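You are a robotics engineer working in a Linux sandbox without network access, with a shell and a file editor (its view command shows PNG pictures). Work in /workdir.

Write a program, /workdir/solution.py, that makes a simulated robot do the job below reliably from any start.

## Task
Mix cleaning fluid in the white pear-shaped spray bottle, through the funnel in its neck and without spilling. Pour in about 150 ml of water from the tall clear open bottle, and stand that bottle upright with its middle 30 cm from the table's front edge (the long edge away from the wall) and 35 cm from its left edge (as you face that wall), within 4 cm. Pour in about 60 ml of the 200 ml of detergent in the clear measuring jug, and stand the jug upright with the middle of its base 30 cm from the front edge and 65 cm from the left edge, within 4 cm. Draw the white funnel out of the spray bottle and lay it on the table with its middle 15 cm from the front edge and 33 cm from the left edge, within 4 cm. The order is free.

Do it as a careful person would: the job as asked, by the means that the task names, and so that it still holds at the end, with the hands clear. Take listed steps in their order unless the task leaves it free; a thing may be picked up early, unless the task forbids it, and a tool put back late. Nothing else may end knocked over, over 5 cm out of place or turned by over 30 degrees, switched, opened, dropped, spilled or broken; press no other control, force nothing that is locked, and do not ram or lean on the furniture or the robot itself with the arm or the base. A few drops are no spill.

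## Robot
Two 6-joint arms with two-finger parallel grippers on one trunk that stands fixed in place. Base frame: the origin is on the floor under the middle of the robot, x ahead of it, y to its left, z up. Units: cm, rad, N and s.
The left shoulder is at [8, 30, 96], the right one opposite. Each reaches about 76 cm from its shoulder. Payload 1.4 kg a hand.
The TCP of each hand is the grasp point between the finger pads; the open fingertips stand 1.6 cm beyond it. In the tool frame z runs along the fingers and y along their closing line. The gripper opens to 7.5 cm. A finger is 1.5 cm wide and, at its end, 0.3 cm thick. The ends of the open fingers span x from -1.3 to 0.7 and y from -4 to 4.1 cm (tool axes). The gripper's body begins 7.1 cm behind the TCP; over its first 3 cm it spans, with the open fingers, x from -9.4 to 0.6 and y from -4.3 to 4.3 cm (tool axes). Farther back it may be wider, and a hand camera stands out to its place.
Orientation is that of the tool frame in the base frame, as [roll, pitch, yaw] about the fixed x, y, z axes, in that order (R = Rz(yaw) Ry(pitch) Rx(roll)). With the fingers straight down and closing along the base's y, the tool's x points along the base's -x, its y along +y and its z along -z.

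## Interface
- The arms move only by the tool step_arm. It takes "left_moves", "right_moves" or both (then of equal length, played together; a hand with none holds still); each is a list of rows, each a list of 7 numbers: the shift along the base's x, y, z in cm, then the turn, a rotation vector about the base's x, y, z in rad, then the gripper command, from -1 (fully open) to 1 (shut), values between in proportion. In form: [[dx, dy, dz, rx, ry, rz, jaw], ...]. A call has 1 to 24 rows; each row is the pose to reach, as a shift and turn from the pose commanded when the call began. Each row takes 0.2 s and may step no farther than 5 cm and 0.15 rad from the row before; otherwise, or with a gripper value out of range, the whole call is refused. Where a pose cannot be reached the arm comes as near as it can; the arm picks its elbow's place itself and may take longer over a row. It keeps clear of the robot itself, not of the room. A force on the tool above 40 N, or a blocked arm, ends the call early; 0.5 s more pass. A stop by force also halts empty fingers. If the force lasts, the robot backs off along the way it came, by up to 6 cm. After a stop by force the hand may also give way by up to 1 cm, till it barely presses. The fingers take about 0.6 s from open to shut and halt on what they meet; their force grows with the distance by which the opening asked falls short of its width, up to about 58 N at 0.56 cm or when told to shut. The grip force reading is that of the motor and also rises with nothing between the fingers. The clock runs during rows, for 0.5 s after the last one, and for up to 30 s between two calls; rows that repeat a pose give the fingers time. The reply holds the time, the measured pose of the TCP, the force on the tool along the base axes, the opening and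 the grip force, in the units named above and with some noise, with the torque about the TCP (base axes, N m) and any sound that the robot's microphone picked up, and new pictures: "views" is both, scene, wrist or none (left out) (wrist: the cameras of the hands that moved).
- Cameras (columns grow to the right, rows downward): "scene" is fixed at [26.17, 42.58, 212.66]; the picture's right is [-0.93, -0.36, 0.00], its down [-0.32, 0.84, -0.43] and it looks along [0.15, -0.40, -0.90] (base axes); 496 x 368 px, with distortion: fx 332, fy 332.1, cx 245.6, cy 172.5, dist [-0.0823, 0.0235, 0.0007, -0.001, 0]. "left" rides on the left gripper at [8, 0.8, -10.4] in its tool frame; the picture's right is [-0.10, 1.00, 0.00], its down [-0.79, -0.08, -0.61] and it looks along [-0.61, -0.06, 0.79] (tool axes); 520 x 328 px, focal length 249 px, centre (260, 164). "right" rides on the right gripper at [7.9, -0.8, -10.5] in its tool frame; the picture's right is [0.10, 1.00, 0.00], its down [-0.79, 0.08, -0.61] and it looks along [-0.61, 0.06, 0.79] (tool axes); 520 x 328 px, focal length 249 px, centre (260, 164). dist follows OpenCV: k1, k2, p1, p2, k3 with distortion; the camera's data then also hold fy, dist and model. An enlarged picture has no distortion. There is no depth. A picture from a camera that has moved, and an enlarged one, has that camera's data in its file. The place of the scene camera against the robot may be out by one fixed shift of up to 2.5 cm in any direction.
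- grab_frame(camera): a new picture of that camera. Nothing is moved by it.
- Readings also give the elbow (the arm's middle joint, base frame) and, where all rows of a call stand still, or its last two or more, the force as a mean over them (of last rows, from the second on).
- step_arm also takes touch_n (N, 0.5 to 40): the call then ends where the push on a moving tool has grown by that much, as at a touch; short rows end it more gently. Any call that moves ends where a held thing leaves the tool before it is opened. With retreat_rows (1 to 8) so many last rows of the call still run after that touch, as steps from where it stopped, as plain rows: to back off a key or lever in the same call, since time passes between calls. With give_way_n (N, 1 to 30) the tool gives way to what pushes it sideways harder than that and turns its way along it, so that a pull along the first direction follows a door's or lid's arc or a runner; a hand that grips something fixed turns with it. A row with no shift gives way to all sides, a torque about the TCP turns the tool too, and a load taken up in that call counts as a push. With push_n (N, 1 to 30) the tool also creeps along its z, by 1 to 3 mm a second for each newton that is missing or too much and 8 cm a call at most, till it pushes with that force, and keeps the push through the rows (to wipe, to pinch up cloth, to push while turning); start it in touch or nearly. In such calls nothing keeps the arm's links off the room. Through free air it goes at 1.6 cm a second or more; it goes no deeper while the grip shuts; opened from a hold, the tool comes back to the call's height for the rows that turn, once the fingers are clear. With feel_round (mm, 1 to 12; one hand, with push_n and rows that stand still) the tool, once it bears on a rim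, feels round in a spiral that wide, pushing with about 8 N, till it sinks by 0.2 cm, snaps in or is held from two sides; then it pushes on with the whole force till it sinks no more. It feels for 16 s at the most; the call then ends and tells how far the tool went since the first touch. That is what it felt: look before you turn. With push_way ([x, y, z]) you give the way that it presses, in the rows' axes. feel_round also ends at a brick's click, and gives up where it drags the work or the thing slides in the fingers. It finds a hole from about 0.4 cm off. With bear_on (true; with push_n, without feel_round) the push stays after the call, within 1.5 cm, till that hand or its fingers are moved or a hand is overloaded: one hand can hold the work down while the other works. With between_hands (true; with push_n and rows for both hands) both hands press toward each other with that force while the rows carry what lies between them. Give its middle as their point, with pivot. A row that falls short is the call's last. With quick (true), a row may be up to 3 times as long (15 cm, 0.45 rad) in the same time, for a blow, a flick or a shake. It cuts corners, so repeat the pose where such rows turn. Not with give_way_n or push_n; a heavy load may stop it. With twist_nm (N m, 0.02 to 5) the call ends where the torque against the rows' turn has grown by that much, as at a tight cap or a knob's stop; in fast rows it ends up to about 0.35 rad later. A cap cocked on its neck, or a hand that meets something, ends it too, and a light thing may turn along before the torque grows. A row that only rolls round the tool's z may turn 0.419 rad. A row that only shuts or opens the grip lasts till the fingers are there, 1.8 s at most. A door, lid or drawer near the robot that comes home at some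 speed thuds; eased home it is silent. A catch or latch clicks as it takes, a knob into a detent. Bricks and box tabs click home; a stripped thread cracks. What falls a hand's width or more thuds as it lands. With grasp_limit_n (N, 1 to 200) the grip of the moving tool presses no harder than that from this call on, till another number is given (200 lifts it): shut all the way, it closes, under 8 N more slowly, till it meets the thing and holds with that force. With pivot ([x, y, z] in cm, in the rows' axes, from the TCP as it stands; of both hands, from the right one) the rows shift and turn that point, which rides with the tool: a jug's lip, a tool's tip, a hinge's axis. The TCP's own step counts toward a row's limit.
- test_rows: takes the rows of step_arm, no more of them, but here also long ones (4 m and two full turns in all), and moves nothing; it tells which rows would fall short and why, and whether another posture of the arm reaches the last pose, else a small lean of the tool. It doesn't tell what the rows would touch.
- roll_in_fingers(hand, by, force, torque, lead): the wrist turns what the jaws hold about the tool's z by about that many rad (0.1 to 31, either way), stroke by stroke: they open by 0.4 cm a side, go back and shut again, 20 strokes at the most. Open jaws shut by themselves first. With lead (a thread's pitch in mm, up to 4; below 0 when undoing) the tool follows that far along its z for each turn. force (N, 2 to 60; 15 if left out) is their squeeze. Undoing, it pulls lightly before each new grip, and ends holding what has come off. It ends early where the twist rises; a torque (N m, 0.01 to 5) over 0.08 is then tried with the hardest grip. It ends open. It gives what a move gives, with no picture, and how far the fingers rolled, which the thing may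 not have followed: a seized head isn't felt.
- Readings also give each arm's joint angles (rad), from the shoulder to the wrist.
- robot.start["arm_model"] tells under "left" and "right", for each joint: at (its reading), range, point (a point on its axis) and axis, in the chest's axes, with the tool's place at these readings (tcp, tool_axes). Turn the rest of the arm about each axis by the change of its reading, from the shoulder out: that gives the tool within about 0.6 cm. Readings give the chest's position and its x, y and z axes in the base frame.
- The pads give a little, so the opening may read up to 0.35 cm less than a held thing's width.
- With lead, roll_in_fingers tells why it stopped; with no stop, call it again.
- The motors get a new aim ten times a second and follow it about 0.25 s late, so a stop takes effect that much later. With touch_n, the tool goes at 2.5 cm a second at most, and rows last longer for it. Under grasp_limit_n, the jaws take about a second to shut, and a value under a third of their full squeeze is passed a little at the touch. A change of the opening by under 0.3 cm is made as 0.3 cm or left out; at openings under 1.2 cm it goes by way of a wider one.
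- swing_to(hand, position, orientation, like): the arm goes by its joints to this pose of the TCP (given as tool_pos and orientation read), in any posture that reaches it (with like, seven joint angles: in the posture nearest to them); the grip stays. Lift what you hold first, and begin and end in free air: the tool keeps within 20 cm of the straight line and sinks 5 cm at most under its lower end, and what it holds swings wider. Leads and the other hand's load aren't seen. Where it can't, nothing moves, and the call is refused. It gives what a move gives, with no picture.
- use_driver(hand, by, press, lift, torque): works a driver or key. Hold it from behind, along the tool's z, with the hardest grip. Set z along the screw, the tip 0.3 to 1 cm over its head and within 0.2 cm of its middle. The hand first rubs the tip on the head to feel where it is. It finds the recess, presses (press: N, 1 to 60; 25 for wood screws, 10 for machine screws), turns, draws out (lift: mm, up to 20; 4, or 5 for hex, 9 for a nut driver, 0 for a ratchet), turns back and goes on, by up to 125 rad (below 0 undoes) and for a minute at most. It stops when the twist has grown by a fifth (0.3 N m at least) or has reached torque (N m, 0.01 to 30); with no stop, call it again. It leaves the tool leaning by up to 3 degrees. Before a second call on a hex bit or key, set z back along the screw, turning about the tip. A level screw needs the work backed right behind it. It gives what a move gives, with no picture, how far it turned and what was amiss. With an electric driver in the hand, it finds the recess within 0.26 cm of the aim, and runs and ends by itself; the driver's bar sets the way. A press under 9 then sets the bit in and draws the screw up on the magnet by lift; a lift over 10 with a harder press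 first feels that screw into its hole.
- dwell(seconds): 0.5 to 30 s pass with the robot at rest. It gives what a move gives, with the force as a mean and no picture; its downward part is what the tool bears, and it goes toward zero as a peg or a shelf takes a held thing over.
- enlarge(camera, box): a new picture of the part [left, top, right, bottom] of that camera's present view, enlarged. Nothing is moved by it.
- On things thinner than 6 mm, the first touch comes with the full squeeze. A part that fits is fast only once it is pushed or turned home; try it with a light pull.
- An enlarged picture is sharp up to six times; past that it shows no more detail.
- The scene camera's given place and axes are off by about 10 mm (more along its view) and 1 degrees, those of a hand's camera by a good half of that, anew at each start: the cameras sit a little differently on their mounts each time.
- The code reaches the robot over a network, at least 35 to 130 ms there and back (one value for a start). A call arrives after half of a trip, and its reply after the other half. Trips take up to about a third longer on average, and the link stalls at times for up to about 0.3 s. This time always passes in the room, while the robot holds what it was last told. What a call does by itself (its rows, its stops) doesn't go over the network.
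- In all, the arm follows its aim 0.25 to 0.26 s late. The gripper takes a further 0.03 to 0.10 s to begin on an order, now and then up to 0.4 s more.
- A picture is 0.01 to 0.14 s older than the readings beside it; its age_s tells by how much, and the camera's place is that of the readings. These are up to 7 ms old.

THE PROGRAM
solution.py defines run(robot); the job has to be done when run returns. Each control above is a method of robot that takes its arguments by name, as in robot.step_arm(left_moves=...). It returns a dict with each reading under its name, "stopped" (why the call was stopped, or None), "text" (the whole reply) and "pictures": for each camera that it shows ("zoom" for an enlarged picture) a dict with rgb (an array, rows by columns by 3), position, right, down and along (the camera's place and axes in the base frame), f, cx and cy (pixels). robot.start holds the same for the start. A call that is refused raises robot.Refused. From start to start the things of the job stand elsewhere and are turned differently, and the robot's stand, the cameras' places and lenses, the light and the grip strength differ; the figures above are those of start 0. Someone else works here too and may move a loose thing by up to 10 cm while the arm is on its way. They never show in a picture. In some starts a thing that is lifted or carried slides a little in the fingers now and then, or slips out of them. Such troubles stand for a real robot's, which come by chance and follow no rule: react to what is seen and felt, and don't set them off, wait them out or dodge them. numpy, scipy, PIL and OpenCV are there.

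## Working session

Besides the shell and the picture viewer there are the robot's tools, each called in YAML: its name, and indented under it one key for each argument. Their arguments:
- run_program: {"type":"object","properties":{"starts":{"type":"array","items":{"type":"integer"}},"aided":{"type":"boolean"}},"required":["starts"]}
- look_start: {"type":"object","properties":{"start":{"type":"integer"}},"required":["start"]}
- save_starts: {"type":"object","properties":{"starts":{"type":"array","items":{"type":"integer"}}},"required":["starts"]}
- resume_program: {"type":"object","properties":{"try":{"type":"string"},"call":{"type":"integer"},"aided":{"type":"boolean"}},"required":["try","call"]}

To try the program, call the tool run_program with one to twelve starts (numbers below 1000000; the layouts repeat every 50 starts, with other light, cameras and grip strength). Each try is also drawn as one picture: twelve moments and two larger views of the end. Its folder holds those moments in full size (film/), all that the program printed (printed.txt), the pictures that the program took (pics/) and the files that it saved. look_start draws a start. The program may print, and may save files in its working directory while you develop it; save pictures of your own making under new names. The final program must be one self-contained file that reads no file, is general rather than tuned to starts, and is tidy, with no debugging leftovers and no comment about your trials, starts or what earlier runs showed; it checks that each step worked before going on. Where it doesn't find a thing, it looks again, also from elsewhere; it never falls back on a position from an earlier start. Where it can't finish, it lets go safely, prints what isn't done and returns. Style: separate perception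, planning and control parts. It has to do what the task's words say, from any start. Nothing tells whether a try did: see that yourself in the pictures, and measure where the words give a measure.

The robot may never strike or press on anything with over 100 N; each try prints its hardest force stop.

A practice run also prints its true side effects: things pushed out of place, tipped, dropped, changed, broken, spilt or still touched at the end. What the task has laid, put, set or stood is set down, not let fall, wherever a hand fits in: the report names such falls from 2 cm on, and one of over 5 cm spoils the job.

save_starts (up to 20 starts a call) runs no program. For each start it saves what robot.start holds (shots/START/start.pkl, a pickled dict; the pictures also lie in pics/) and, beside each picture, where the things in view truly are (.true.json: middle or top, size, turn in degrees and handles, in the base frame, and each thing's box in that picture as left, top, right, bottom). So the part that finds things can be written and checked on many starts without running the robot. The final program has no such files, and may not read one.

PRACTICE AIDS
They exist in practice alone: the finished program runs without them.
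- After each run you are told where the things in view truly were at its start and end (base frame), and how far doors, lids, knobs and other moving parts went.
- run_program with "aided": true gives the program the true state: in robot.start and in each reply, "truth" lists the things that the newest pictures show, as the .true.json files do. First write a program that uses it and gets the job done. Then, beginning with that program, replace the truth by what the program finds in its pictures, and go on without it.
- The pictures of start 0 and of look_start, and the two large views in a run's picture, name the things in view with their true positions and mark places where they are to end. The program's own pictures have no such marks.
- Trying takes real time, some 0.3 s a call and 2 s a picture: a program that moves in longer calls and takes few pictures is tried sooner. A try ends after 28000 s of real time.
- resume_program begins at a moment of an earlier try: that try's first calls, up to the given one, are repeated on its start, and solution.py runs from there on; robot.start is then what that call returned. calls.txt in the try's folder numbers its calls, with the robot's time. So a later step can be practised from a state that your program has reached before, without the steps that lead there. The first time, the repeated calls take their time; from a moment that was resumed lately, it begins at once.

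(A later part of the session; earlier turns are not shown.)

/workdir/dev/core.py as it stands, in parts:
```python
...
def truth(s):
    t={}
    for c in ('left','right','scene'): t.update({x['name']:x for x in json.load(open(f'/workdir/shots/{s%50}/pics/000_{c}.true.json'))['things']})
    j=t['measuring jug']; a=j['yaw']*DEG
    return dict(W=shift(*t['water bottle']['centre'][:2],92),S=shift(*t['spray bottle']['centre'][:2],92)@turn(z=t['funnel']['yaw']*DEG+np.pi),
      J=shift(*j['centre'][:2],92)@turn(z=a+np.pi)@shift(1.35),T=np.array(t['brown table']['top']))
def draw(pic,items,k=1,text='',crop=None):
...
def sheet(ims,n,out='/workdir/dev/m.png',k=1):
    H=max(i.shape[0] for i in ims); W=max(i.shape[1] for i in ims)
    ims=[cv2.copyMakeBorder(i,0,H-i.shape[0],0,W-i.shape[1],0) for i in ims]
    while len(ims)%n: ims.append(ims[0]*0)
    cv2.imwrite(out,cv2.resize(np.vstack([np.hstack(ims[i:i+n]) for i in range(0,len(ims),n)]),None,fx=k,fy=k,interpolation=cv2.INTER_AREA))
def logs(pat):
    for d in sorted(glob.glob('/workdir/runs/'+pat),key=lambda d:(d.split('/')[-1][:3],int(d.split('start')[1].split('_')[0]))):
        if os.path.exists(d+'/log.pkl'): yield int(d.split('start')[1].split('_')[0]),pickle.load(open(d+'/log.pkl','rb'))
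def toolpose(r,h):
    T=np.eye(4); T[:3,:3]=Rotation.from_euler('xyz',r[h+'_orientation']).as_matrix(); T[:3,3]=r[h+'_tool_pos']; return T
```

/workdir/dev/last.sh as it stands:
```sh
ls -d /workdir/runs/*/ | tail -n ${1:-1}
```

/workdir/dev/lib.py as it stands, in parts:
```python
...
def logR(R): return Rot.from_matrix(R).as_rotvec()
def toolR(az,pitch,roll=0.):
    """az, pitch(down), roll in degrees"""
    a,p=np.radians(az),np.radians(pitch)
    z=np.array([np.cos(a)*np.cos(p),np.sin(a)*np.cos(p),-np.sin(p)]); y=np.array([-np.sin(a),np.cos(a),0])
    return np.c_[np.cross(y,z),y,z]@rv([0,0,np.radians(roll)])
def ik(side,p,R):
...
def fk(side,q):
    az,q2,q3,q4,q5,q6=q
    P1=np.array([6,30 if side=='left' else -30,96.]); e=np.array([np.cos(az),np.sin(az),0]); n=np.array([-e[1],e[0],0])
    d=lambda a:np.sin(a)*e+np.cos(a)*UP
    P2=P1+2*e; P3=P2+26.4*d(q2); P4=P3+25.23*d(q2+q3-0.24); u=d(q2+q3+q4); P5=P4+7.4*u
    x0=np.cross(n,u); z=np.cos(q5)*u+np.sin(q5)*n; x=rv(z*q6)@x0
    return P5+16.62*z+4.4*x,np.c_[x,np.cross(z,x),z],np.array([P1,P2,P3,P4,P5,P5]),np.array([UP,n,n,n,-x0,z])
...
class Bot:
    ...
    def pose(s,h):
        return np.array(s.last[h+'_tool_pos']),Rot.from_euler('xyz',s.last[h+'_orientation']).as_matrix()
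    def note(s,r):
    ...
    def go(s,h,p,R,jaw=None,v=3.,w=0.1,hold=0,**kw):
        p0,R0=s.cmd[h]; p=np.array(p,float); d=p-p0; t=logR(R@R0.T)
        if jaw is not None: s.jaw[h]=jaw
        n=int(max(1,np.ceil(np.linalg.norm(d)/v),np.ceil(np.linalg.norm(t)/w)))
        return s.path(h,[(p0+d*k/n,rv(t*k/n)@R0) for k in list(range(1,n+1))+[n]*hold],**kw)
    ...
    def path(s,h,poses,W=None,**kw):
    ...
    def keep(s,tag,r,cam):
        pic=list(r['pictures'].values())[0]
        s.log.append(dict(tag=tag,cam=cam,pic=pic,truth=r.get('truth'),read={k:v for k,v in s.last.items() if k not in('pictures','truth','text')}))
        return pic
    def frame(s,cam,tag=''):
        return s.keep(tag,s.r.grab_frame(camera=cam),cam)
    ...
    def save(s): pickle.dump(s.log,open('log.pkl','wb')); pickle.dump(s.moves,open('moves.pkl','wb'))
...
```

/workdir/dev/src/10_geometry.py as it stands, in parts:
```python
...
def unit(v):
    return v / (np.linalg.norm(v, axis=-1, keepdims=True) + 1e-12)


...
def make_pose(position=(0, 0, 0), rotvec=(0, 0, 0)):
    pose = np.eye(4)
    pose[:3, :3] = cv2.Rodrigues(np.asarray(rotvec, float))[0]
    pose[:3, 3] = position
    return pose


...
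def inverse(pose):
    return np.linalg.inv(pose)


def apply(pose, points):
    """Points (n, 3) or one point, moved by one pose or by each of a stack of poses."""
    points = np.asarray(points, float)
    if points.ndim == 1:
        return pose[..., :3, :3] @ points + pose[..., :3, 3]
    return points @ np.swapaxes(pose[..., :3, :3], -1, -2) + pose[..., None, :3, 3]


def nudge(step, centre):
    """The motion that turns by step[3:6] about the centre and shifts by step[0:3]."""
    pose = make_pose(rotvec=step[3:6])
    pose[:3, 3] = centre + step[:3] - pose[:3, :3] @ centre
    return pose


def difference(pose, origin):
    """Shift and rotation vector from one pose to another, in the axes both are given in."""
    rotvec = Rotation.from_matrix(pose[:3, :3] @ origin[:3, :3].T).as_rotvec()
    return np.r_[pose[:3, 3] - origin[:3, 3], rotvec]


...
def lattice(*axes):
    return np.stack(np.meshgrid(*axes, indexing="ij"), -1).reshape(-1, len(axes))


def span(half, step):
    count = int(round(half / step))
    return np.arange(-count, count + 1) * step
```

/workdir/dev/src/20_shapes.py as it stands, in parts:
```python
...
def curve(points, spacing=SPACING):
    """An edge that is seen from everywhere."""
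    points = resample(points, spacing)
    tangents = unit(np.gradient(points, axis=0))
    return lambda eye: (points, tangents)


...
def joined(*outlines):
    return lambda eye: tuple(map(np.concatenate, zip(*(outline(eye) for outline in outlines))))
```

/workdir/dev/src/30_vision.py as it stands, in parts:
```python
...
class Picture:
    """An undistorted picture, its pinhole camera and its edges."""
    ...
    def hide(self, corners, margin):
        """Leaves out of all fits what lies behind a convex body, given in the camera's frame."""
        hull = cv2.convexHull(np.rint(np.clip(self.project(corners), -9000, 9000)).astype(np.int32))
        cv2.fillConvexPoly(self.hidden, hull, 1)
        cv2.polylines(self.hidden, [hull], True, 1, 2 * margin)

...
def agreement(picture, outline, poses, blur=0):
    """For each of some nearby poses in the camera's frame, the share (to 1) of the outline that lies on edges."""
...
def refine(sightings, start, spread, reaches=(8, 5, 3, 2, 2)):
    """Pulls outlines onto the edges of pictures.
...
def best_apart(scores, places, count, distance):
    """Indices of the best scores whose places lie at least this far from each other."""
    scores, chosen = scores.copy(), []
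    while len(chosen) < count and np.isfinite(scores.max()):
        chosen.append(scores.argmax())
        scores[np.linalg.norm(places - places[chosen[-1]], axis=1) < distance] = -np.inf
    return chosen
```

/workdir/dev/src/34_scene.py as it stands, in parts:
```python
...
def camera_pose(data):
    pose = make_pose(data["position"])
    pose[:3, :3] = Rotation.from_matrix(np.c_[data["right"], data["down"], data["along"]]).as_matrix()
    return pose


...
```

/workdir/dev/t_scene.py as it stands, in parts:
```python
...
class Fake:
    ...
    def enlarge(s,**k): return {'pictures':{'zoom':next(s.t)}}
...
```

View /workdir/dev/m.png

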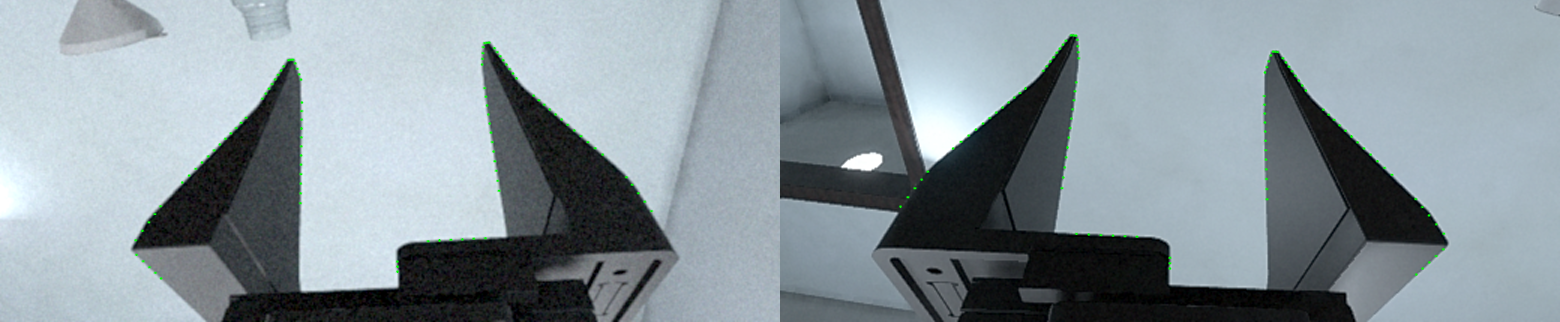

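```bash
cd /workdir && cat > dev/src/36_handcam.py <<'E'
# ----------------------------------------------------------------------------------------------
# Perception: the hand cameras
# ----------------------------------------------------------------------------------------------


def reading_pose(reply, side):
    pose = make_pose(reply[side + "_tool_pos"])
    pose[:3, :3] = Rotation.from_euler("xyz", reply[side + "_orientation"]).as_matrix()
    return pose


def locate(picture, thing, guess, reach, lean):
    """The thing's pose in the camera's frame, within reach and lean of the guess, and how well it fits."""
    middle = apply(guess, thing.middle)
    distance, ray = np.linalg.norm(middle), unit(middle)
    across = unit(np.cross([0, 1, 0], ray))
    sideways = span(reach, max(5 * distance / picture.focal, reach / 12))
    offsets = lattice(sideways, sideways, span(reach, max(0.06 * distance, reach / 3)))
    offsets = offsets @ [across, np.cross(ray, across), ray]
    leaning = [nudge(np.r_[0, 0, 0, roll * ray], middle) @ guess for roll in span(lean, 3 * DEG)]
    poses = np.repeat(leaning, len(offsets), axis=0)
    poses[:, :3, 3] += np.tile(offsets, (len(leaning), 1))
    scores = agreement(picture, thing.outline, poses, 2.5)
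    fits = [snap(picture, thing, poses[index], lean) for index in best_apart(scores, poses[:, :3, 3], 5, 1.0)]
    return max(fits, key=lambda fit: fit[1])


def snap(picture, thing, guess, lean, reaches=(8, 6, 4, 3, 2, 2)):
    """The thing's pose in the camera's frame, from a guess that is off by a few pixels, and how well it fits."""
    middle = apply(guess, thing.middle)
    values, quality = refine(lambda x: [(picture, thing.outline, nudge(x, middle) @ guess)],
                             np.zeros(6), [2] * 3 + [lean] * 3, reaches)
    return nudge(values, middle) @ guess, quality


class HandCamera:
    """The camera on a hand. The fingers that it sees tell where it really sits."""

    def __init__(self, robot, side):
        self.robot, self.side = robot, side
        self.data = robot.start["pictures"][side]
        self.mount = inverse(reading_pose(robot.start, side)) @ camera_pose(self.data)

    def _take(self, box=None):
        if box is None:
            data = self.robot.grab_frame(camera=self.side)["pictures"][self.side]
        else:
            data = self.robot.enlarge(camera=self.side, box=box)["pictures"]["zoom"]
        return Picture(data["rgb"], data["f"], (data["cx"], data["cy"]))

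    def calibrate(self):
        """Fits the mount to the open fingers, seen against something light; tells whether that worked."""
        picture, outline, given = self._take(), finger_outline(self.side), self.mount
        offsets = lattice(*[span(1.6, 0.16)] * 3)
        mounts = np.tile(given, (len(offsets), 1, 1))
        mounts[:, :3, 3] += offsets
        start = offsets[agreement(picture, outline, inverse(mounts), 2.5).argmax()]
        values, quality = refine(lambda x: [(picture, outline, inverse(nudge(x, given[:3, 3]) @ given))],
                                 np.r_[start, 0, 0, 0], [0.7] * 3 + [0.4 * DEG] * 3)
        if quality > 0.6:
            self.mount = nudge(values, given[:3, 3]) @ given
        return quality > 0.6

    def look(self, opening, box=None):
        """A picture, or an enlarged part of one, with the gripper left out."""
        picture = self._take(box)
        for corners in gripper_blocks(opening):
            picture.hide(apply(inverse(self.mount), corners), int(4 * picture.focal / self.data["f"]))
        return picture

    def close_up(self, opening, balls):
        """An enlarged picture of balls given in the camera's frame."""
        size = np.array(self.data["rgb"].shape[1::-1])
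        corners = np.r_[balls[:, :2] - 1.5 * balls[:, 3:], balls[:, :2] + 1.5 * balls[:, 3:]]
        pixels = [self.data["cx"], self.data["cy"]] + self.data["f"] * corners / np.tile(balls[:, 2:3], (2, 1))
        part = size * min(1.0, (np.ptp(pixels, axis=0) / size).max())
        corner = np.clip((pixels.min(0) + pixels.max(0) - part) / 2, 0, size - part)
        return self.look(opening, [int(value) for value in np.r_[corner, corner + part]])
E
cat > dev/src/27_robot.py <<'E'
# ----------------------------------------------------------------------------------------------
# Models: the robot
# ----------------------------------------------------------------------------------------------

SIDES = {"left": 1, "right": -1}
FULL_OPENING = 7.5
FINGER_EDGE = [(-3.86, 0, -3), (-0.65, 0, 1.62), (0.6, 0, 1.6), (0.6, 0.26, 1.6), (0.63, 0.72, -1.13), (0.78, 2.11, -4.8)]


def finger_outline(side):
    """What a hand's camera sees of its open fingers, in the tool's frame. The hands mirror each other."""
    finger = np.array(FINGER_EDGE) + [0, FULL_OPENING / 2, 0]
    heel = [(1.12, -5.79, -6.3), (-0.4, -5.79, -6.3)]
    carrier = [(1.12, 2.3, -6.5), (1.12, 0.34, -6.5), (1.12, 0.34, -7.1)]
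    return joined(*(curve(np.array(edge) * [1, SIDES[side], 1], 0.15)
                    for edge in (finger, finger * [1, -1, 1], heel, carrier)))


def gripper_blocks(opening):
    """The corners of convex blocks that cover the fingers and their rails, in the tool's frame."""
    heel = lattice([-9.4, 1.15], [0, 2.2], [-6.3])
    tip, root = (np.array(corners) + [0, opening / 2, 0] for corners
                 in (FINGER_EDGE[:5], [*FINGER_EDGE[:3], *FINGER_EDGE[4:], (0.8, 2.35, -5.4), *heel]))
    return [tip, root, tip * [1, -1, 1], root * [1, -1, 1], lattice([-9, 1.2], [-6.2, 6.2], [-6.5, -10])]
E
cat > solution.py <<'E'
import sys,time; sys.path.insert(0,'/workdir/dev')
from lib import *
def run(robot):
    b=Bot(robot)
    T={t['name']:t for t in robot.start['truth']}
    S=np.array(T['spray bottle']['centre'])
    for h,sg in(('left',1),('right',-1)):
        b.go(h,b.cmd[h][0]+[0,0,12],toolR(0,50)); b.go(h,[36,sg*30,120],toolR(0,15),hold=1); b.frame(h,'cal')
        for p,az,pitch,roll in[((34,28,116),-45,50,0),((36,12,116),-30,55,0),((42,6,114),-30,45,0),((42,6,114),-30,45,-60),((40,6,108),-10,20,-60),((40,6,108),-30,20,0),((42,-1,108),0,35,0),((42,-1,112),0,55,0),((34,-1,114),0,55,0),((42,4,120),-30,48,0),((34,28,116),-45,50,0)]:
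            p=np.array(p)*[1,sg,1]+[0,S[1]*(p[1]<20),0]; R=toolR(az*sg,pitch,-roll*sg)
            if ik(h,p,R)[1]<.03: print('skip',p); continue
            b.go(h,p,R,hold=1); b.frame(h,'v')
        b.go(h,[30,sg*36,118],toolR(0,30))
    b.save()
E
```

```text
(no output)
```

run_program:
  starts: [1,34,4]
  aided: true

```text
start 1: the program ran to its end; ended at 43 s after 32 calls; force stops 0; side effects: none; picture: runs/011_start1/film.png
truly, at the start (base frame, cm): water bottle middle [53.9, 24.0, 103.4], turned 62.0 degrees; spray bottle middle [55.0, -1.5, 100.2], turned 12.0 degrees; brown table top [74.5, -15.0, 92.0], turned -90.0 degrees; measuring jug middle [56.3, -32.2, 99.2], turned 80.0 degrees; funnel middle [54.1, -1.7, 109.4], turned 12.0 degrees; spray head middle [65.3, -42.0, 93.5], turned to -0.0 degrees (shut 0.0, open 360.0)
truly, at the end (base frame, cm): water bottle middle [53.9, 24.0, 103.4], turned 62.0 degrees; spray bottle middle [55.0, -1.5, 100.2], turned 12.0 degrees; brown table top [74.5, -15.0, 92.0], turned -90.0 degrees; measuring jug middle [56.3, -32.2, 99.2], turned 80.0 degrees; funnel middle [54.1, -1.7, 109.4], turned 12.0 degrees; spray head middle [65.3, -42.0, 93.5], turned to -0.0 degrees (shut 0.0, open 360.0); spray head collar middle [68.1, -39.6, 93.8], turned 130.0 degrees; spray nozzle middle [67.7, -46.2, 93.0], turned to 90.0 degrees (shut 0.0, open 180.0); spray head trigger middle [69.6, -43.3, 93.4], turned to -0.0 degrees (shut 0.0, open 20.0)
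truly, parts that move: spray head turns from 0 (shut) to 360 (open) degrees: -0 at the start, -0 to -0 on the way, -0 at the end; spray nozzle turns from 0 (shut) to 180 (open) degrees: 90 at the start, 90 to 90 on the way, 90 at the end; spray head trigger turns from 0 (shut) to 20 (open) degrees: -0 at the start, -0 to -0 on the way, -0 at the end
skip [ 34.  28. 116.]
skip [ 42.   -2.5 112. ]
skip [ 34.   -2.5 114. ]
skip [ 42.    2.5 120. ]
skip [ 34.  28. 116.]
skip [ 34. -28. 116.]
skip [ 42.   -0.5 112. ]
skip [ 34.   -0.5 114. ]
skip [ 42.   -5.5 120. ]
skip [ 34. -28. 116.]

start 34: the program ran to its end; ended at 42 s after 32 calls; force stops 0; side effects: none; picture: runs/011_start34/film.png
truly, at the start (base frame, cm): water bottle middle [57.7, 25.0, 103.4], turned 3.0 degrees; spray bottle middle [55.0, -4.0, 100.2], turned -90.0 degrees; brown table top [74.5, -15.0, 92.0], turned -90.0 degrees; measuring jug middle [54.9, -27.4, 99.2], turned 90.0 degrees; funnel middle [55.0, -3.1, 109.4], turned -90.0 degrees; spray head middle [65.3, -42.0, 93.5], turned to -0.0 degrees (shut 0.0, open 360.0)
truly, at the end (base frame, cm): water bottle middle [57.7, 25.0, 103.4], turned 3.0 degrees; spray bottle middle [55.0, -4.0, 100.2], turned -90.0 degrees; brown table top [74.5, -15.0, 92.0], turned -90.0 degrees; measuring jug middle [54.9, -27.4, 99.2], turned 90.0 degrees; funnel middle [55.0, -3.1, 109.4], turned -90.0 degrees; spray head middle [65.3, -42.0, 93.5], turned to -0.0 degrees (shut 0.0, open 360.0); spray head collar middle [68.1, -39.6, 93.8], turned 130.0 degrees; spray nozzle middle [67.7, -46.2, 93.0], turned to 90.0 degrees (shut 0.0, open 180.0); spray head trigger middle [69.6, -43.3, 93.4], turned to -0.0 degrees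 (shut 0.0, open 20.0)
truly, parts that move: spray head turns from 0 (shut) to 360 (open) degrees: -0 at the start, -0 to -0 on the way, -0 at the end; spray nozzle turns from 0 (shut) to 180 (open) degrees: 90 at the start, 90 to 90 on the way, 90 at the end; spray head trigger turns from 0 (shut) to 20 (open) degrees: -0 at the start, -0 to -0 on the way, -0 at the end
skip [ 34.  28. 116.]
skip [ 42.  -5. 112.]
skip [ 34.  -5. 114.]
skip [ 42.   0. 120.]
skip [ 34.  28. 116.]
skip [ 34. -28. 116.]
skip [ 42.  -3. 112.]
skip [ 34.  -3. 114.]
skip [ 42.  -8. 120.]
skip [ 34. -28. 116.]

start 4: the program ran to its end; ended at 41 s after 32 calls; force stops 0; side effects: none; picture: runs/011_start4/film.png
truly, at the start (base frame, cm): water bottle middle [55.0, 19.2, 103.4], turned -164.0 degrees; spray bottle middle [55.0, -1.9, 100.2], turned -1.0 degrees; brown table top [74.5, -15.0, 92.0], turned -90.0 degrees; measuring jug middle [52.8, -36.6, 99.2], turned 96.0 degrees; funnel middle [54.1, -1.9, 109.4], turned -1.0 degrees; spray head middle [65.3, -42.0, 93.5], turned to -0.0 degrees (shut 0.0, open 360.0)
truly, at the end (base frame, cm): water bottle middle [55.0, 19.2, 103.4], turned -164.0 degrees; spray bottle middle [55.0, -1.9, 100.2], turned -1.0 degrees; brown table top [74.5, -15.0, 92.0], turned -90.0 degrees; measuring jug middle [52.8, -36.6, 99.2], turned 96.0 degrees; funnel middle [54.1, -1.9, 109.4], turned -1.0 degrees; spray head middle [65.3, -42.0, 93.5], turned to -0.0 degrees (shut 0.0, open 360.0); spray head collar middle [68.1, -39.6, 93.8], turned 130.0 degrees; spray head trigger middle [69.6, -43.3, 93.4], turned to -0.0 degrees (shut 0.0, open 20.0)
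truly, parts that move: spray head turns from 0 (shut) to 360 (open) degrees: -0 at the start, -0 to -0 on the way, -0 at the end; spray head trigger turns from 0 (shut) to 20 (open) degrees: -0 at the start, -0 to -0 on the way, -0 at the end
skip [ 34.  28. 116.]
skip [ 42.   -2.9 112. ]
skip [ 34.   -2.9 114. ]
skip [ 42.    2.1 120. ]
skip [ 34.  28. 116.]
skip [ 34. -28. 116.]
skip [ 42.   -0.9 112. ]
skip [ 34.   -0.9 114. ]
skip [ 42.   -5.9 120. ]
skip [ 34. -28. 116.]
```

```bash
cd /workdir && cat > dev/t_bias.py <<'E'
import sys,time; sys.path.insert(0,'/workdir/dev')
from core import *
import lib
from scipy.optimize import least_squares
class Fake:
    def __init__(s,st): s.start=pickle.load(open(f'/workdir/shots/{st}/start.pkl','rb'))
    def grab_frame(s,camera): return {'pictures':{camera:s.pic}}
ims=[]
for s,L in logs('011*'):
  for h in SIDES:
    f=Fake(s); cam=HandCamera(f,h); S=truth(s)['S']; D=[]
    for e in L:
        if e['cam']!=h: continue
        f.pic=e['pic']
        if e['tag']=='cal': m=cam.mount; print(s,h,cam.calibrate(),difference(cam.mount,m)); continue
        R=toolpose(e['read'],h); pic=cam.look(7.5); t0=time.time()
        p,q=locate(pic,SPRAYER,inverse(R@cam.mount)@S,4,6*DEG); Tt=S@inverse(p)@inverse(cam.mount); d=difference(Tt,R)
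        qq=lib.ik(h,R[:3,3],R[:3,:3])[0]; D.append((qq,Tt))
        print('  q %.2f'%q,d[:3],d[3:]/DEG,' joints',qq,'%.1fs'%(time.time()-t0)); ims.append(draw(pic,[(SPRAYER.outline,p)]))
    def r(x):
        o=[]
        for qq,Tt in D:
            p,R=lib.fk(h,qq+x)[:2]; M=np.eye(4); M[:3,:3]=R; M[:3,3]=p; o.append(difference(Tt,M)/np.r_[.3,.3,.3,DEG,DEG,DEG])
        return np.ravel(o)
    x=least_squares(r,np.zeros(6)).x; print('  offsets',x/DEG,'rms',np.sqrt((r(x).reshape(-1,6)**2).mean(0))*[.3,.3,.3,1,1,1],'raw sd',r(x*0).reshape(-1,6).std(0)*[.3,.3,.3,1,1,1])
sheet(ims[:12],4,k=.8)
E
python dev/t_bias.py
```

```text
1 left True [-0.02 -0.02  0.4   0.    0.01  0.  ]
  q 0.81 [ 0.15  0.09 -0.34] [ 3.07  2.13 -0.03]  joints [-0.58  0.17  0.94  1.42  0.04 -0.05] 0.1s
  q 0.83 [-0.96  0.96 -1.24] [ 1.2  -0.94  0.13]  joints [-0.63  0.26  1.02  1.09  0.07 -0.08] 0.1s
  q 0.85 [ 0.5   0.57 -0.71] [ 3.72  1.44 -1.7 ]  joints [-0.75  0.19  1.2   1.    0.16  0.88] 0.1s
  q 0.88 [ 0.7   0.41 -0.83] [ 3.99  0.72 -0.63]  joints [-0.96 -0.04  1.97  0.11  0.72  0.72] 0.1s
  q 0.71 [ 0.31  1.33 -1.79] [ 2.91 -0.06 -3.78]  joints [-0.7  -0.21  2.07  0.06  0.17 -0.05] 0.1s
  q 0.83 [ 0.22  1.09 -0.87] [ 3.94  0.98 -2.94]  joints [-0.92  0.36  1.2   0.85  0.7  -0.64] 0.2s
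  offsets [ 0.95  0.2   0.93  0.91 -0.9   2.92] rms [0.49 0.36 0.33 0.87 0.97 1.73] raw sd [0.53 0.42 0.45 0.96 0.99 1.46]
1 right True [-0.42  0.22  1.31 -0.01 -0.    0.  ]
  q 0.77 [0.97 0.32 0.84] [-1.26  2.71 -0.  ]  joints [ 0.45  0.25  1.1   1.53 -0.04  0.01] 0.1s
  q 0.82 [ 0.08 -0.25 -0.4 ] [ 0.58  0.21 -0.01]  joints [ 0.51  0.38  1.03  1.3  -0.05  0.06] 0.1s
  q 0.88 [-0.21  0.27 -0.06] [-0.07  1.71 -2.17]  joints [ 0.75  0.18  1.49  0.91 -0.45 -0.76] 0.1s
  q 0.72 [ 0.19 -0.11 -0.37] [-0.15  0.   -0.  ]  joints [ 0.91  0.1   2.    0.29 -0.92 -0.43] 0.1s
  q 0.75 [0.01 0.04 0.24] [-0.85  2.16 -0.01]  joints [ 0.57 -0.11  2.03  0.36 -0.09  0.08] 0.1s
  q 0.82 [ 0.09 -0.31  0.29] [-0.14  1.87 -0.13]  joints [ 0.75  0.4   1.28  1.01 -0.44  0.73] 0.2s
  offsets [-0.35  1.27 -1.97  1.8   0.42  0.37] rms [0.45 0.26 0.41 0.65 1.01 0.81] raw sd [0.37 0.24 0.43 0.59 1.   0.8 ]
4 left True [-0.    0.07  0.52  0.    0.    0.  ]
  q 0.82 [0.07 0.24 0.14] [-0.8   1.48  2.67]  joints [-0.59  0.16  0.95  1.41  0.05 -0.06] 0.1s
  q 0.85 [-1.04  1.3  -0.64] [-3.08 -1.14  0.51]  joints [-0.64  0.25  1.02  1.08  0.08 -0.08] 0.1s
  q 0.84 [-0.45  0.05 -0.27] [-0.99  1.31  3.83]  joints [-0.76  0.2   1.18  1.    0.16  0.87] 0.1s
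  q 0.85 [ 0.07  0.88 -0.4 ] [-2.44  0.32 -0.81]  joints [-0.96 -0.02  1.95  0.12  0.72  0.72] 0.1s
  q 0.78 [-0.32  0.65 -0.08] [-1.4   2.81 -0.62]  joints [-0.71 -0.19  2.06  0.07  0.18 -0.06] 0.1s
  q 0.89 [-0.13  0.08 -0.12] [-1.92  0.41  2.39]  joints [-0.92  0.38  1.18  0.87  0.7  -0.64] 0.2s
  offsets [ 0.68 -1.29  1.71 -0.27 -0.77 -2.22] rms [0.36 0.48 0.28 0.73 1.18 1.37] raw sd [0.38 0.45 0.25 0.8  1.22 1.74]
4 right True [-0.18 -0.14 -0.61 -0.01 -0.   -0.  ]
  q 0.82 [-0.33  0.03 -0.12] [-1.67 -0.72 -1.17]  joints [ 0.45  0.25  1.11  1.52 -0.02 -0.01] 0.1s
  q 0.88 [ 0.07 -0.29  0.17] [-2.32  0.14 -0.01]  joints [ 0.52  0.38  1.04  1.29 -0.03  0.05] 0.1s
  q 0.86 [-0.71 -0.12  0.11] [-0.74 -1.58 -2.37]  joints [ 0.76  0.2   1.46  0.95 -0.45 -0.76] 0.1s
  q 0.78 [ 0.03 -0.28  0.59] [-1.69 -0.2  -0.  ]  joints [ 0.9   0.11  1.98  0.33 -0.91 -0.42] 0.1s
  q 0.81 [-0.03 -0.32  0.07] [-1.67  0.39 -0.12]  joints [ 0.56 -0.1   2.03  0.36 -0.06  0.07] 0.1s
  q 0.82 [ 0.16 -0.29  0.88] [-2.01  1.99 -0.  ]  joints [ 0.74  0.4   1.29  1.   -0.42  0.7 ] 0.2s
  offsets [ 0.41  0.25 -0.93  1.51 -1.58  0.24] rms [0.29 0.18 0.32 0.55 1.15 0.97] raw sd [0.3  0.12 0.34 0.48 1.1  0.89]
34 left True [ 0.55 -0.49 -0.31 -0.   -0.    0.  ]
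  q 0.84 [-3.98  3.17 -3.75] [-1.24 -9.13  0.06]  joints [-0.65  0.23  0.86  1.44  0.08 -0.1 ] 0.1s
  q 0.87 [-0.76  1.93 -1.2 ] [ 2.87 -3.32 -2.34]  joints [-0.69  0.31  0.95  1.1   0.11 -0.11] 0.1s
  q 0.86 [ 0.5   0.83 -0.3 ] [ 4.82 -0.41 -2.1 ]  joints [-0.8   0.26  1.1   1.02  0.19  0.84] 0.1s
  q 0.88 [-0.2  -1.15 -0.17] [ 5.51 -0.05  6.32]  joints [-1.    0.05  1.88  0.14  0.75  0.7 ] 0.1s
  q 0.80 [ 0.37  0.75 -1.06] [ 4.75 -0.09 -0.26]  joints [-0.77 -0.14  2.01  0.07  0.23 -0.08] 0.1s
  q 0.91 [ 0.1   0.78 -0.24] [ 5.82 -0.32 -0.84]  joints [-0.95  0.46  1.06  0.92  0.72 -0.67] 0.1s
  offsets [-0.58  0.09 -0.02  2.91  2.55  2.49] rms [1.49 1.24 1.35 2.61 4.17 2.54] raw sd [1.54 1.31 1.24 2.42 3.3  2.9 ]
34 right True [-0.33  0.39 -0.08 -0.   -0.   -0.  ]
  q 0.86 [ 0.86 -1.12 -0.35] [-1.51  0.24  2.39]  joints [ 0.41  0.22  1.11  1.52 -0.01 -0.06] 0.1s
  q 0.85 [ 0.06 -0.49 -0.43] [-1.44  0.15 -0.  ]  joints [ 0.49  0.33  1.07  1.29 -0.02  0.  ] 0.1s
  q 0.81 [ 0.25 -0.09  0.18] [-2.26  1.78 -1.3 ]  joints [ 0.72  0.14  1.51  0.92 -0.41 -0.82] 0.1s
  q 0.82 [ 0.49 -0.4  -0.07] [-2.11  0.26  0.08]  joints [ 0.87  0.05  2.04  0.27 -0.87 -0.49] 0.1s
  q 0.77 [ 0.12 -0.4  -0.34] [-1.86  1.22 -0.13]  joints [ 0.52 -0.14  2.05  0.36 -0.04  0.03] 0.1s
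  q 0.85 [ 0.28 -0.61  0.32] [-2.38  2.05  0.  ]  joints [ 0.72  0.35  1.34  0.97 -0.42  0.66] 0.2s
  offsets [-0.49  1.24 -1.41  1.51 -0.7  -1.36] rms [0.32 0.28 0.29 0.23 0.87 0.99] raw sd [0.27 0.31 0.28 0.36 0.77 1.1 ]
```

View /workdir/dev/m.png

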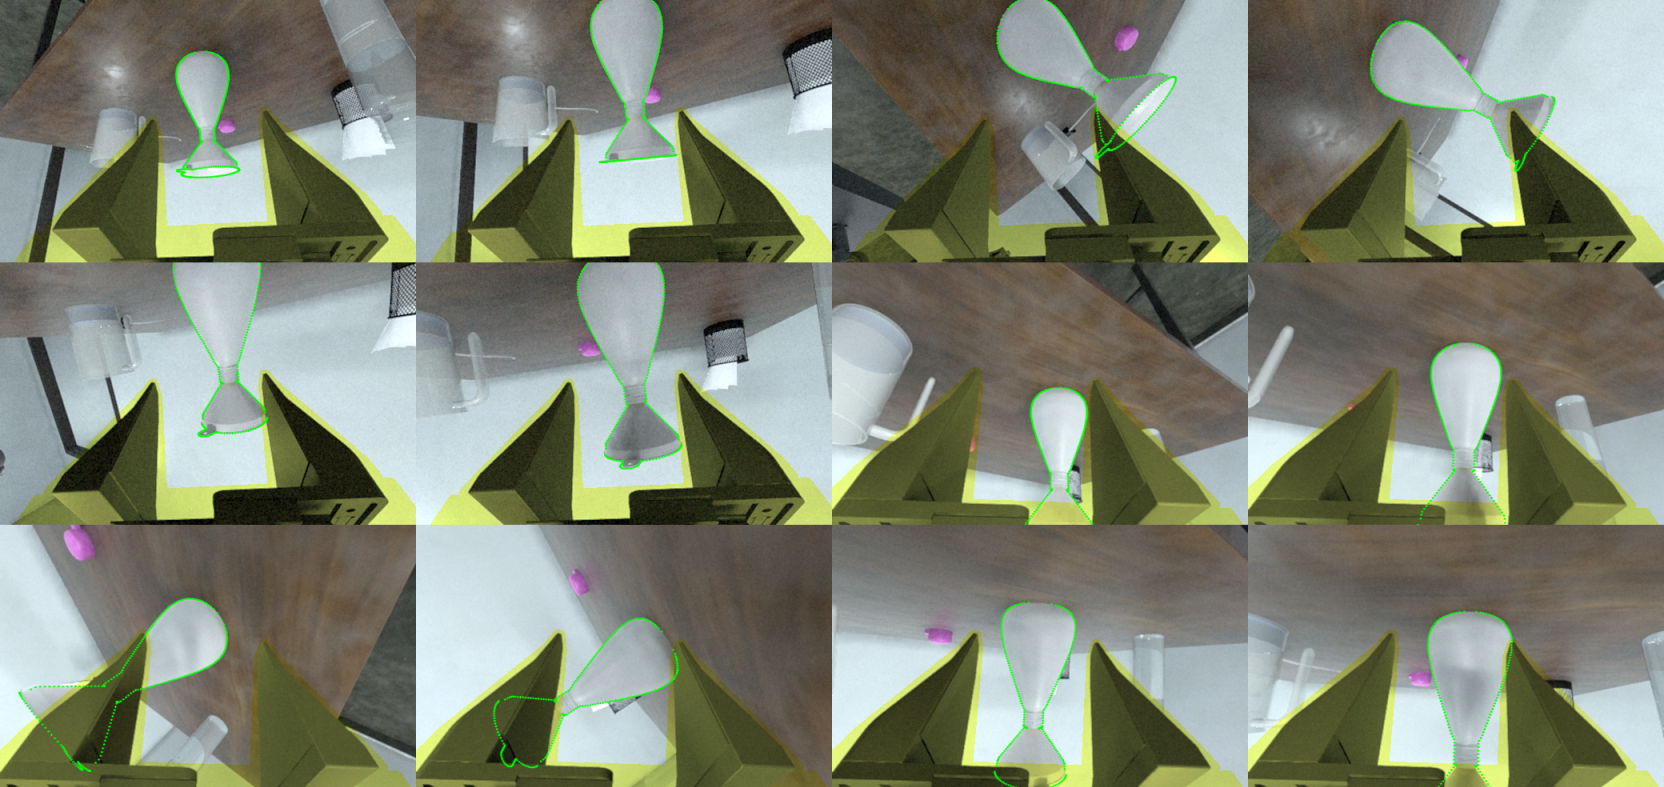

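```bash
cd /workdir && sed -n 16,22p runs/011_start1/calls.txt | cut -c1-400; python - <<'E'
import sys; sys.path.insert(0,'dev')
from lib import *
np.set_printoptions(precision=2,suppress=True)
for m in pickle.load(open('runs/011_start1/moves.pkl','rb')): print(m['h'],m['pose'][0]-m['raw'][0],np.degrees(logR(m['pose'][1]@m['raw'][1].T)),round(ik(m['h'],*m['raw'])[1],2),ik(m['h'],*m['pose'])[0]-ik(m['h'],*m['raw'])[0])
E
```

```text
16 22.1 s step_arm
17 23.3 s step_arm
18 25.5 s step_arm
19 25.6 s grab_frame
20 27.8 s step_arm
21 27.9 s grab_frame
22 29.3 s step_arm
left [-0.08  0.11 -0.13] [-0.07  0.52  0.15] 0.23 [ 0.01  0.   -0.    0.01 -0.    0.  ]
left [-0.04 -0.13  0.08] [-0.19  0.51  0.03] 0.9 [-0.01  0.01 -0.01  0.02  0.01 -0.01]
left [0.28 0.19 0.1 ] [ 0.09 -0.19  0.41] 0.12 [ 0.01  0.01 -0.01  0.    0.    0.  ]
left [0.05 0.1  0.1 ] [ 0.23  0.35 -0.26] 0.28 [ 0.    0.01 -0.02  0.02 -0.01  0.01]
left [ 0.11 -0.04 -0.4 ] [0.28 0.62 0.23] 0.39 [ 0.    0.01 -0.    0.   -0.   -0.  ]
left [ 0.06 -0.03  0.07] [ 0.    0.17 -0.05] 0.81 [ 0.    0.   -0.01  0.01 -0.   -0.  ]
left [ 0.13  0.01 -0.19] [ 0.67  0.18 -0.05] 0.97 [ 0.    0.01 -0.01  0.01  0.    0.01]
left [-0.08  0.06  0.18] [-0.38 -0.12 -0.22] 0.38 [ 0.   -0.01  0.01 -0.01 -0.    0.  ]
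left [ 0.06  0.22 -0.17] [0.1  0.01 0.33] 0.51 [ 0.01 -0.    0.01 -0.01  0.    0.  ]
right [ 0.04 -0.04 -8.21] [-0.4  26.31 -0.43] -0.06 [ 0.27  0.11  0.19 -0.06 -0.42  0.17]
right [ 0.32  0.04 -7.83] [-0.16 26.01 -0.43] 0.9 [ 0.01  0.25 -0.14  0.34 -0.01  0.01]
right [ 0.05 -2.54 -7.36] [-10.9   16.33  -5.2 ] 0.13 [-0.04  0.15  0.06  0.12 -0.05  0.03]
right [ 0.1  -2.74 -7.25] [-10.22  17.31  -4.79] 0.34 [-0.05  0.21 -0.12  0.26 -0.01  0.03]
right [ 0.14 -2.3  -7.94] [-13.18   1.12 -15.72] 0.47 [ 0.07  0.09  0.19 -0.06 -0.34  0.17]
right [ 0.09 -2.25 -7.13] [ -4.22   6.04 -18.6 ] 0.86 [ 0.    0.23 -0.08  0.2  -0.25  0.32]
right [-0.08 -2.21 -7.77] [-9.35 18.57 -4.29] 0.92 [-0.05  0.18 -0.1   0.28  0.    0.05]
right [-0.14 -2.35 -7.37] [ 1.01 19.69 -4.55] 0.51 [-0.12  0.14 -0.06  0.22  0.24  0.13]
right [ 0.03 -2.35 -7.54] [ 0.82 19.71 -4.82] 0.51 [ 0.04  0.16  0.05  0.11 -0.18 -0.02]
```

```bash
cd /workdir && cat > solution.py <<'E'
import sys,time; sys.path.insert(0,'/workdir/dev')
from lib import *
def run(robot):
    b=Bot(robot); h='right'
    def show(r): print({k:v for k,v in r.items() if k not in('pictures','truth','text') and not k.startswith(('left','chest'))}); print('TEXT',[l for l in r['text'].split('\n') if not l.startswith(('left_','right_','chest'))]); print()
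    rows=[[0,0,12*k/7,0,-.7*k/7,0,-1] for k in range(1,8)]
    show(robot.test_rows(right_moves=rows))
    show(b.go(h,b.cmd[h][0]+[0,0,12],toolR(0,50)))
    show(robot.swing_to(hand=h,position=[33,-40,112],orientation=list(Rot.from_matrix(toolR(-15,20)).as_euler('xyz'))))
    show(robot.swing_to(hand=h,position=[33,-40,112],orientation=list(Rot.from_matrix(toolR(-15,20)).as_euler('xyz'))))
    print(Rot.from_matrix(toolR(-15,20)).as_euler('xyz'))
    R0=toolR(-15,20)
    for p,az,pt in[((30,-20,112),20,20),((26,-20,112),30,40),((24,-30,115),0,20),((22,-30,115),0,40),((30,-5,112),50,40),((24,-5,112),50,40),((30,15,108),60,40),((26,-40,120),0,0),((28,-40,108),40,30),((22,-42,118),0,30),((32,-30,100),0,10)]:
        R=toolR(az,pt); print(p,az,pt,round(ik(h,p,R)[1],2),ik(h,p,R)[0].round(2),robot.test_rows(right_moves=[[*map(float,np.array(p)-[33,-40,112]),*map(float,logR(R@R0.T)),-1]])['text'][:300])
E
```

```text
(no output)
```

run_program:
  starts: [1]
  aided: true

```text
start 1: the program ran to its end; ended at 5 s after 15 calls; force stops 0; side effects: none; picture: runs/012_start1/film.png
truly, at the start (base frame, cm): water bottle middle [53.9, 24.0, 103.4], turned 62.0 degrees; spray bottle middle [55.0, -1.5, 100.2], turned 12.0 degrees; brown table top [74.5, -15.0, 92.0], turned -90.0 degrees; measuring jug middle [56.3, -32.2, 99.2], turned 80.0 degrees; funnel middle [54.1, -1.7, 109.4], turned 12.0 degrees; spray head middle [65.3, -42.0, 93.5], turned to -0.0 degrees (shut 0.0, open 360.0)
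truly, at the end (base frame, cm): water bottle middle [53.9, 24.0, 103.4], turned 62.0 degrees; spray bottle middle [55.0, -1.5, 100.2], turned 12.0 degrees; brown table top [74.5, -15.0, 92.0], turned -90.0 degrees; measuring jug middle [56.3, -32.2, 99.2], turned 80.0 degrees; funnel middle [54.1, -1.7, 109.4], turned 12.0 degrees; spray head middle [65.3, -42.0, 93.5], turned to -0.0 degrees (shut 0.0, open 360.0); spray head collar middle [68.1, -39.6, 93.8], turned 130.0 degrees; spray nozzle middle [67.7, -46.2, 93.0], turned to 90.0 degrees (shut 0.0, open 180.0); spray head trigger middle [69.6, -43.3, 93.4], turned to -0.0 degrees (shut 0.0, open 20.0)
truly, parts that move: spray head turns from 0 (shut) to 360 (open) degrees: -0 at the start, -0 to -0 on the way, -0 at the end; spray nozzle turns from 0 (shut) to 180 (open) degrees: 90 at the start, 90 to 90 on the way, 90 at the end; spray head trigger turns from 0 (shut) to 20 (open) degrees: -0 at the start, -0 to -0 on the way, -0 at the end
; short by 1.9 cm and 0.105 rad)', "right joints allow a turn about the tool's z of": [2.793, -1.222]}
TEXT ['t: 1.5', 'right hand out of reach, approached as far as the arm can: row 4 (row 4: joint 4 at its end (1 is at the shoulder); short by 1.9 cm and 0.105 rad)', "right joints allow a turn about the tool's z of: [2.793, -1.222]"]

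{'stopped': None, 't': 2.8, 'right_tool_pos': [33.02, -40.04, 112.01], 'right_orientation': [3.141, 1.22, 2.883], 'right_ft_force': [0.0, -2.8, 4.2], 'right_moment': [0.01, 0.08, 0.04], 'right_gripper_width': 7.5, 'right_grip_force': 0.2, 'right_joint angles': [-0.449, -0.733, 0.0, 2.187, 0.475, 1.391, -0.066], 'right_elbow': [-8.09, -23.22, 115.59]}
TEXT ['t: 2.8']

{'stopped': None, 't': 3.6, 'right_tool_pos': [33.02, -40.03, 112.0], 'right_orientation': [-3.141, 1.22, 2.885], 'right_ft_force': [-0.1, -1.7, 1.9], 'right_moment': [0.02, 0.04, 0.04], 'right_gripper_width': 7.5, 'right_grip_force': 0.0, 'right_joint angles': [-0.449, -0.733, 0.0, 2.187, 0.475, 1.391, -0.066], 'right_elbow': [-8.09, -23.22, 115.59]}
TEXT ['t: 3.6']

[3.14159265 1.22173048 2.87979327]
(30, -20, 112) 20 20 0.69 [ 0.45 -0.85  2.21  0.56 -0.09  0.03] every row is in reach
(26, -20, 112) 30 40 0.49 [ 0.42 -0.66  1.88  1.05  0.08 -0.07] every row is in reach
(24, -30, 115) 0 20 0.5 [ 0.   -1.04  2.06  0.9   0.    0.  ] every row is in reach
(22, -30, 115) 0 40 0.23 [ 0.   -0.77  1.74  1.3   0.    0.  ] every row is in reach
(30, -5, 112) 50 40 0.7 [ 0.78 -0.24  1.68  0.83  0.07 -0.06] every row is in reach
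(24, -5, 112) 50 40 0.65 [ 0.98 -0.38  1.77  0.88 -0.08  0.07] every row is in reach
(30, 15, 108) 60 40 0.41 [ 1.09  0.34  1.23  0.7  -0.03  0.03] every row is in reach
(26, -40, 120) 0 0 0.29 [-1.24 -0.91  2.22  0.27  1.24  0.  ] every row is in reach
(28, -40, 108) 40 30 -0.15 [-0.95 -0.14  1.74  1.68  1.04 -1.73] right hand would fall short: row 1 (row 1: joint 4 at its end (1 is at the shoulder); short by 0.6 cm and 0.087 rad; no clear posture reaches the last pose from here; it does with the tool turned by [-0.105, -0.087, -0.227] rad about the base axes)
(22, -42, 118) 0 30 -0.05 [-1.26 -0.45  1.53  1.58  0.97 -1.01] right hand would fall short: row 1 (row 1: joint 4 at its end (1 is at the shoulder); short by 0.3 cm and 0.0 rad; no clear posture reaches the last pose from here; it does with the tool turned by [-0.122, 0.0, -0.227] rad about the base axes)
(32, -30, 100) 0 10 0.16 [ 0.   -1.15  2.89  0.    0.    0.  ] every row is in reach
```

```bash
cd /workdir && head -c 3500 $(bash dev/last.sh)/printed.txt
```

```text
{'stopped': None, 'right hand would fall short': 'row 4, 5, 6, 7 (row 4: joint 4 at its end (1 is at the shoulder); short by 1.1 cm and 0.052 rad; no clear posture reaches the last pose from here; it does with the tool turned by [-0.192, 0.0, -0.175] rad about the base axes)'}
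TEXT ['right hand would fall short: row 4, 5, 6, 7 (row 4: joint 4 at its end (1 is at the shoulder); short by 1.1 cm and 0.052 rad; no clear posture reaches the last pose from here; it does with the tool turned by [-0.192, 0.0, -0.175] rad about the base axes)']

{'stopped': None, 't': 1.5, 'right_tool_pos': [23.89, -46.36, 108.01], 'right_orientation': [-3.136, 0.291, 3.138], 'right_ft_force': [2.9, 0.0, 0.2], 'right_moment': [-0.08, 0.01, -0.04], 'right_gripper_width': 7.5, 'right_grip_force': 0.0, 'right_joint angles': [-0.754, -0.11, 0.0, 1.506, 1.527, 1.379, -0.73], 'right_elbow': [5.29, -29.41, 122.2], 'right hand out of reach, approached as far as the arm can': 'row 4 (row 4: joint 4 at its end (1 is at the shoulder); short by 1.9 cm and 0.105 rad)', "right joints allow a turn about the tool's z of": [2.793, -1.222]}
TEXT ['t: 1.5', 'right hand out of reach, approached as far as the arm can: row 4 (row 4: joint 4 at its end (1 is at the shoulder); short by 1.9 cm and 0.105 rad)', "right joints allow a turn about the tool's z of: [2.793, -1.222]"]

{'stopped': None, 't': 2.8, 'right_tool_pos': [33.02, -40.04, 112.01], 'right_orientation': [3.141, 1.22, 2.883], 'right_ft_force': [0.0, -2.8, 4.2], 'right_moment': [0.01, 0.08, 0.04], 'right_gripper_width': 7.5, 'right_grip_force': 0.2, 'right_joint angles': [-0.449, -0.733, 0.0, 2.187, 0.475, 1.391, -0.066], 'right_elbow': [-8.09, -23.22, 115.59]}
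TEXT ['t: 2.8']

{'stopped': None, 't': 3.6, 'right_tool_pos': [33.02, -40.03, 112.0], 'right_orientation': [-3.141, 1.22, 2.885], 'right_ft_force': [-0.1, -1.7, 1.9], 'right_moment': [0.02, 0.04, 0.04], 'right_gripper_width': 7.5, 'right_grip_force': 0.0, 'right_joint angles': [-0.449, -0.733, 0.0, 2.187, 0.475, 1.391, -0.066], 'right_elbow': [-8.09, -23.22, 115.59]}
TEXT ['t: 3.6']

[3.14159265 1.22173048 2.87979327]
(30, -20, 112) 20 20 0.69 [ 0.45 -0.85  2.21  0.56 -0.09  0.03] every row is in reach
(26, -20, 112) 30 40 0.49 [ 0.42 -0.66  1.88  1.05  0.08 -0.07] every row is in reach
(24, -30, 115) 0 20 0.5 [ 0.   -1.04  2.06  0.9   0.    0.  ] every row is in reach
(22, -30, 115) 0 40 0.23 [ 0.   -0.77  1.74  1.3   0.    0.  ] every row is in reach
(30, -5, 112) 50 40 0.7 [ 0.78 -0.24  1.68  0.83  0.07 -0.06] every row is in reach
(24, -5, 112) 50 40 0.65 [ 0.98 -0.38  1.77  0.88 -0.08  0.07] every row is in reach
(30, 15, 108) 60 40 0.41 [ 1.09  0.34  1.23  0.7  -0.03  0.03] every row is in reach
(26, -40, 120) 0 0 0.29 [-1.24 -0.91  2.22  0.27  1.24  0.  ] every row is in reach
(28, -40, 108) 40 30 -0.15 [-0.95 -0.14  1.74  1.68  1.04 -1.73] right hand would fall short: row 1 (row 1: joint 4 at its end (1 is at the shoulder); short by 0.6 cm and 0.087 rad; no clear posture reaches the last pose from here; it does with the tool turned by [-0.105, -0.087, -0.227] rad about the base axes)
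(22, -42, 118) 0 30 -0.05 [-1.26 -0.45  1.53  1.58  0.97 -1.01] right hand would fall short: row 1 (row 1: joint 4 at its end (1 is at the shoulder); short by 0.3 cm and 0.0 rad; no clear posture reaches the last pose from here; it does with the tool turned by [-0.122, 0.0, -0.227] rad about the base axes)
(32, -30, 100) 0 10 0.16 [ 0.   -1.15  2.89  0.    0.    0.  ] every row 
```

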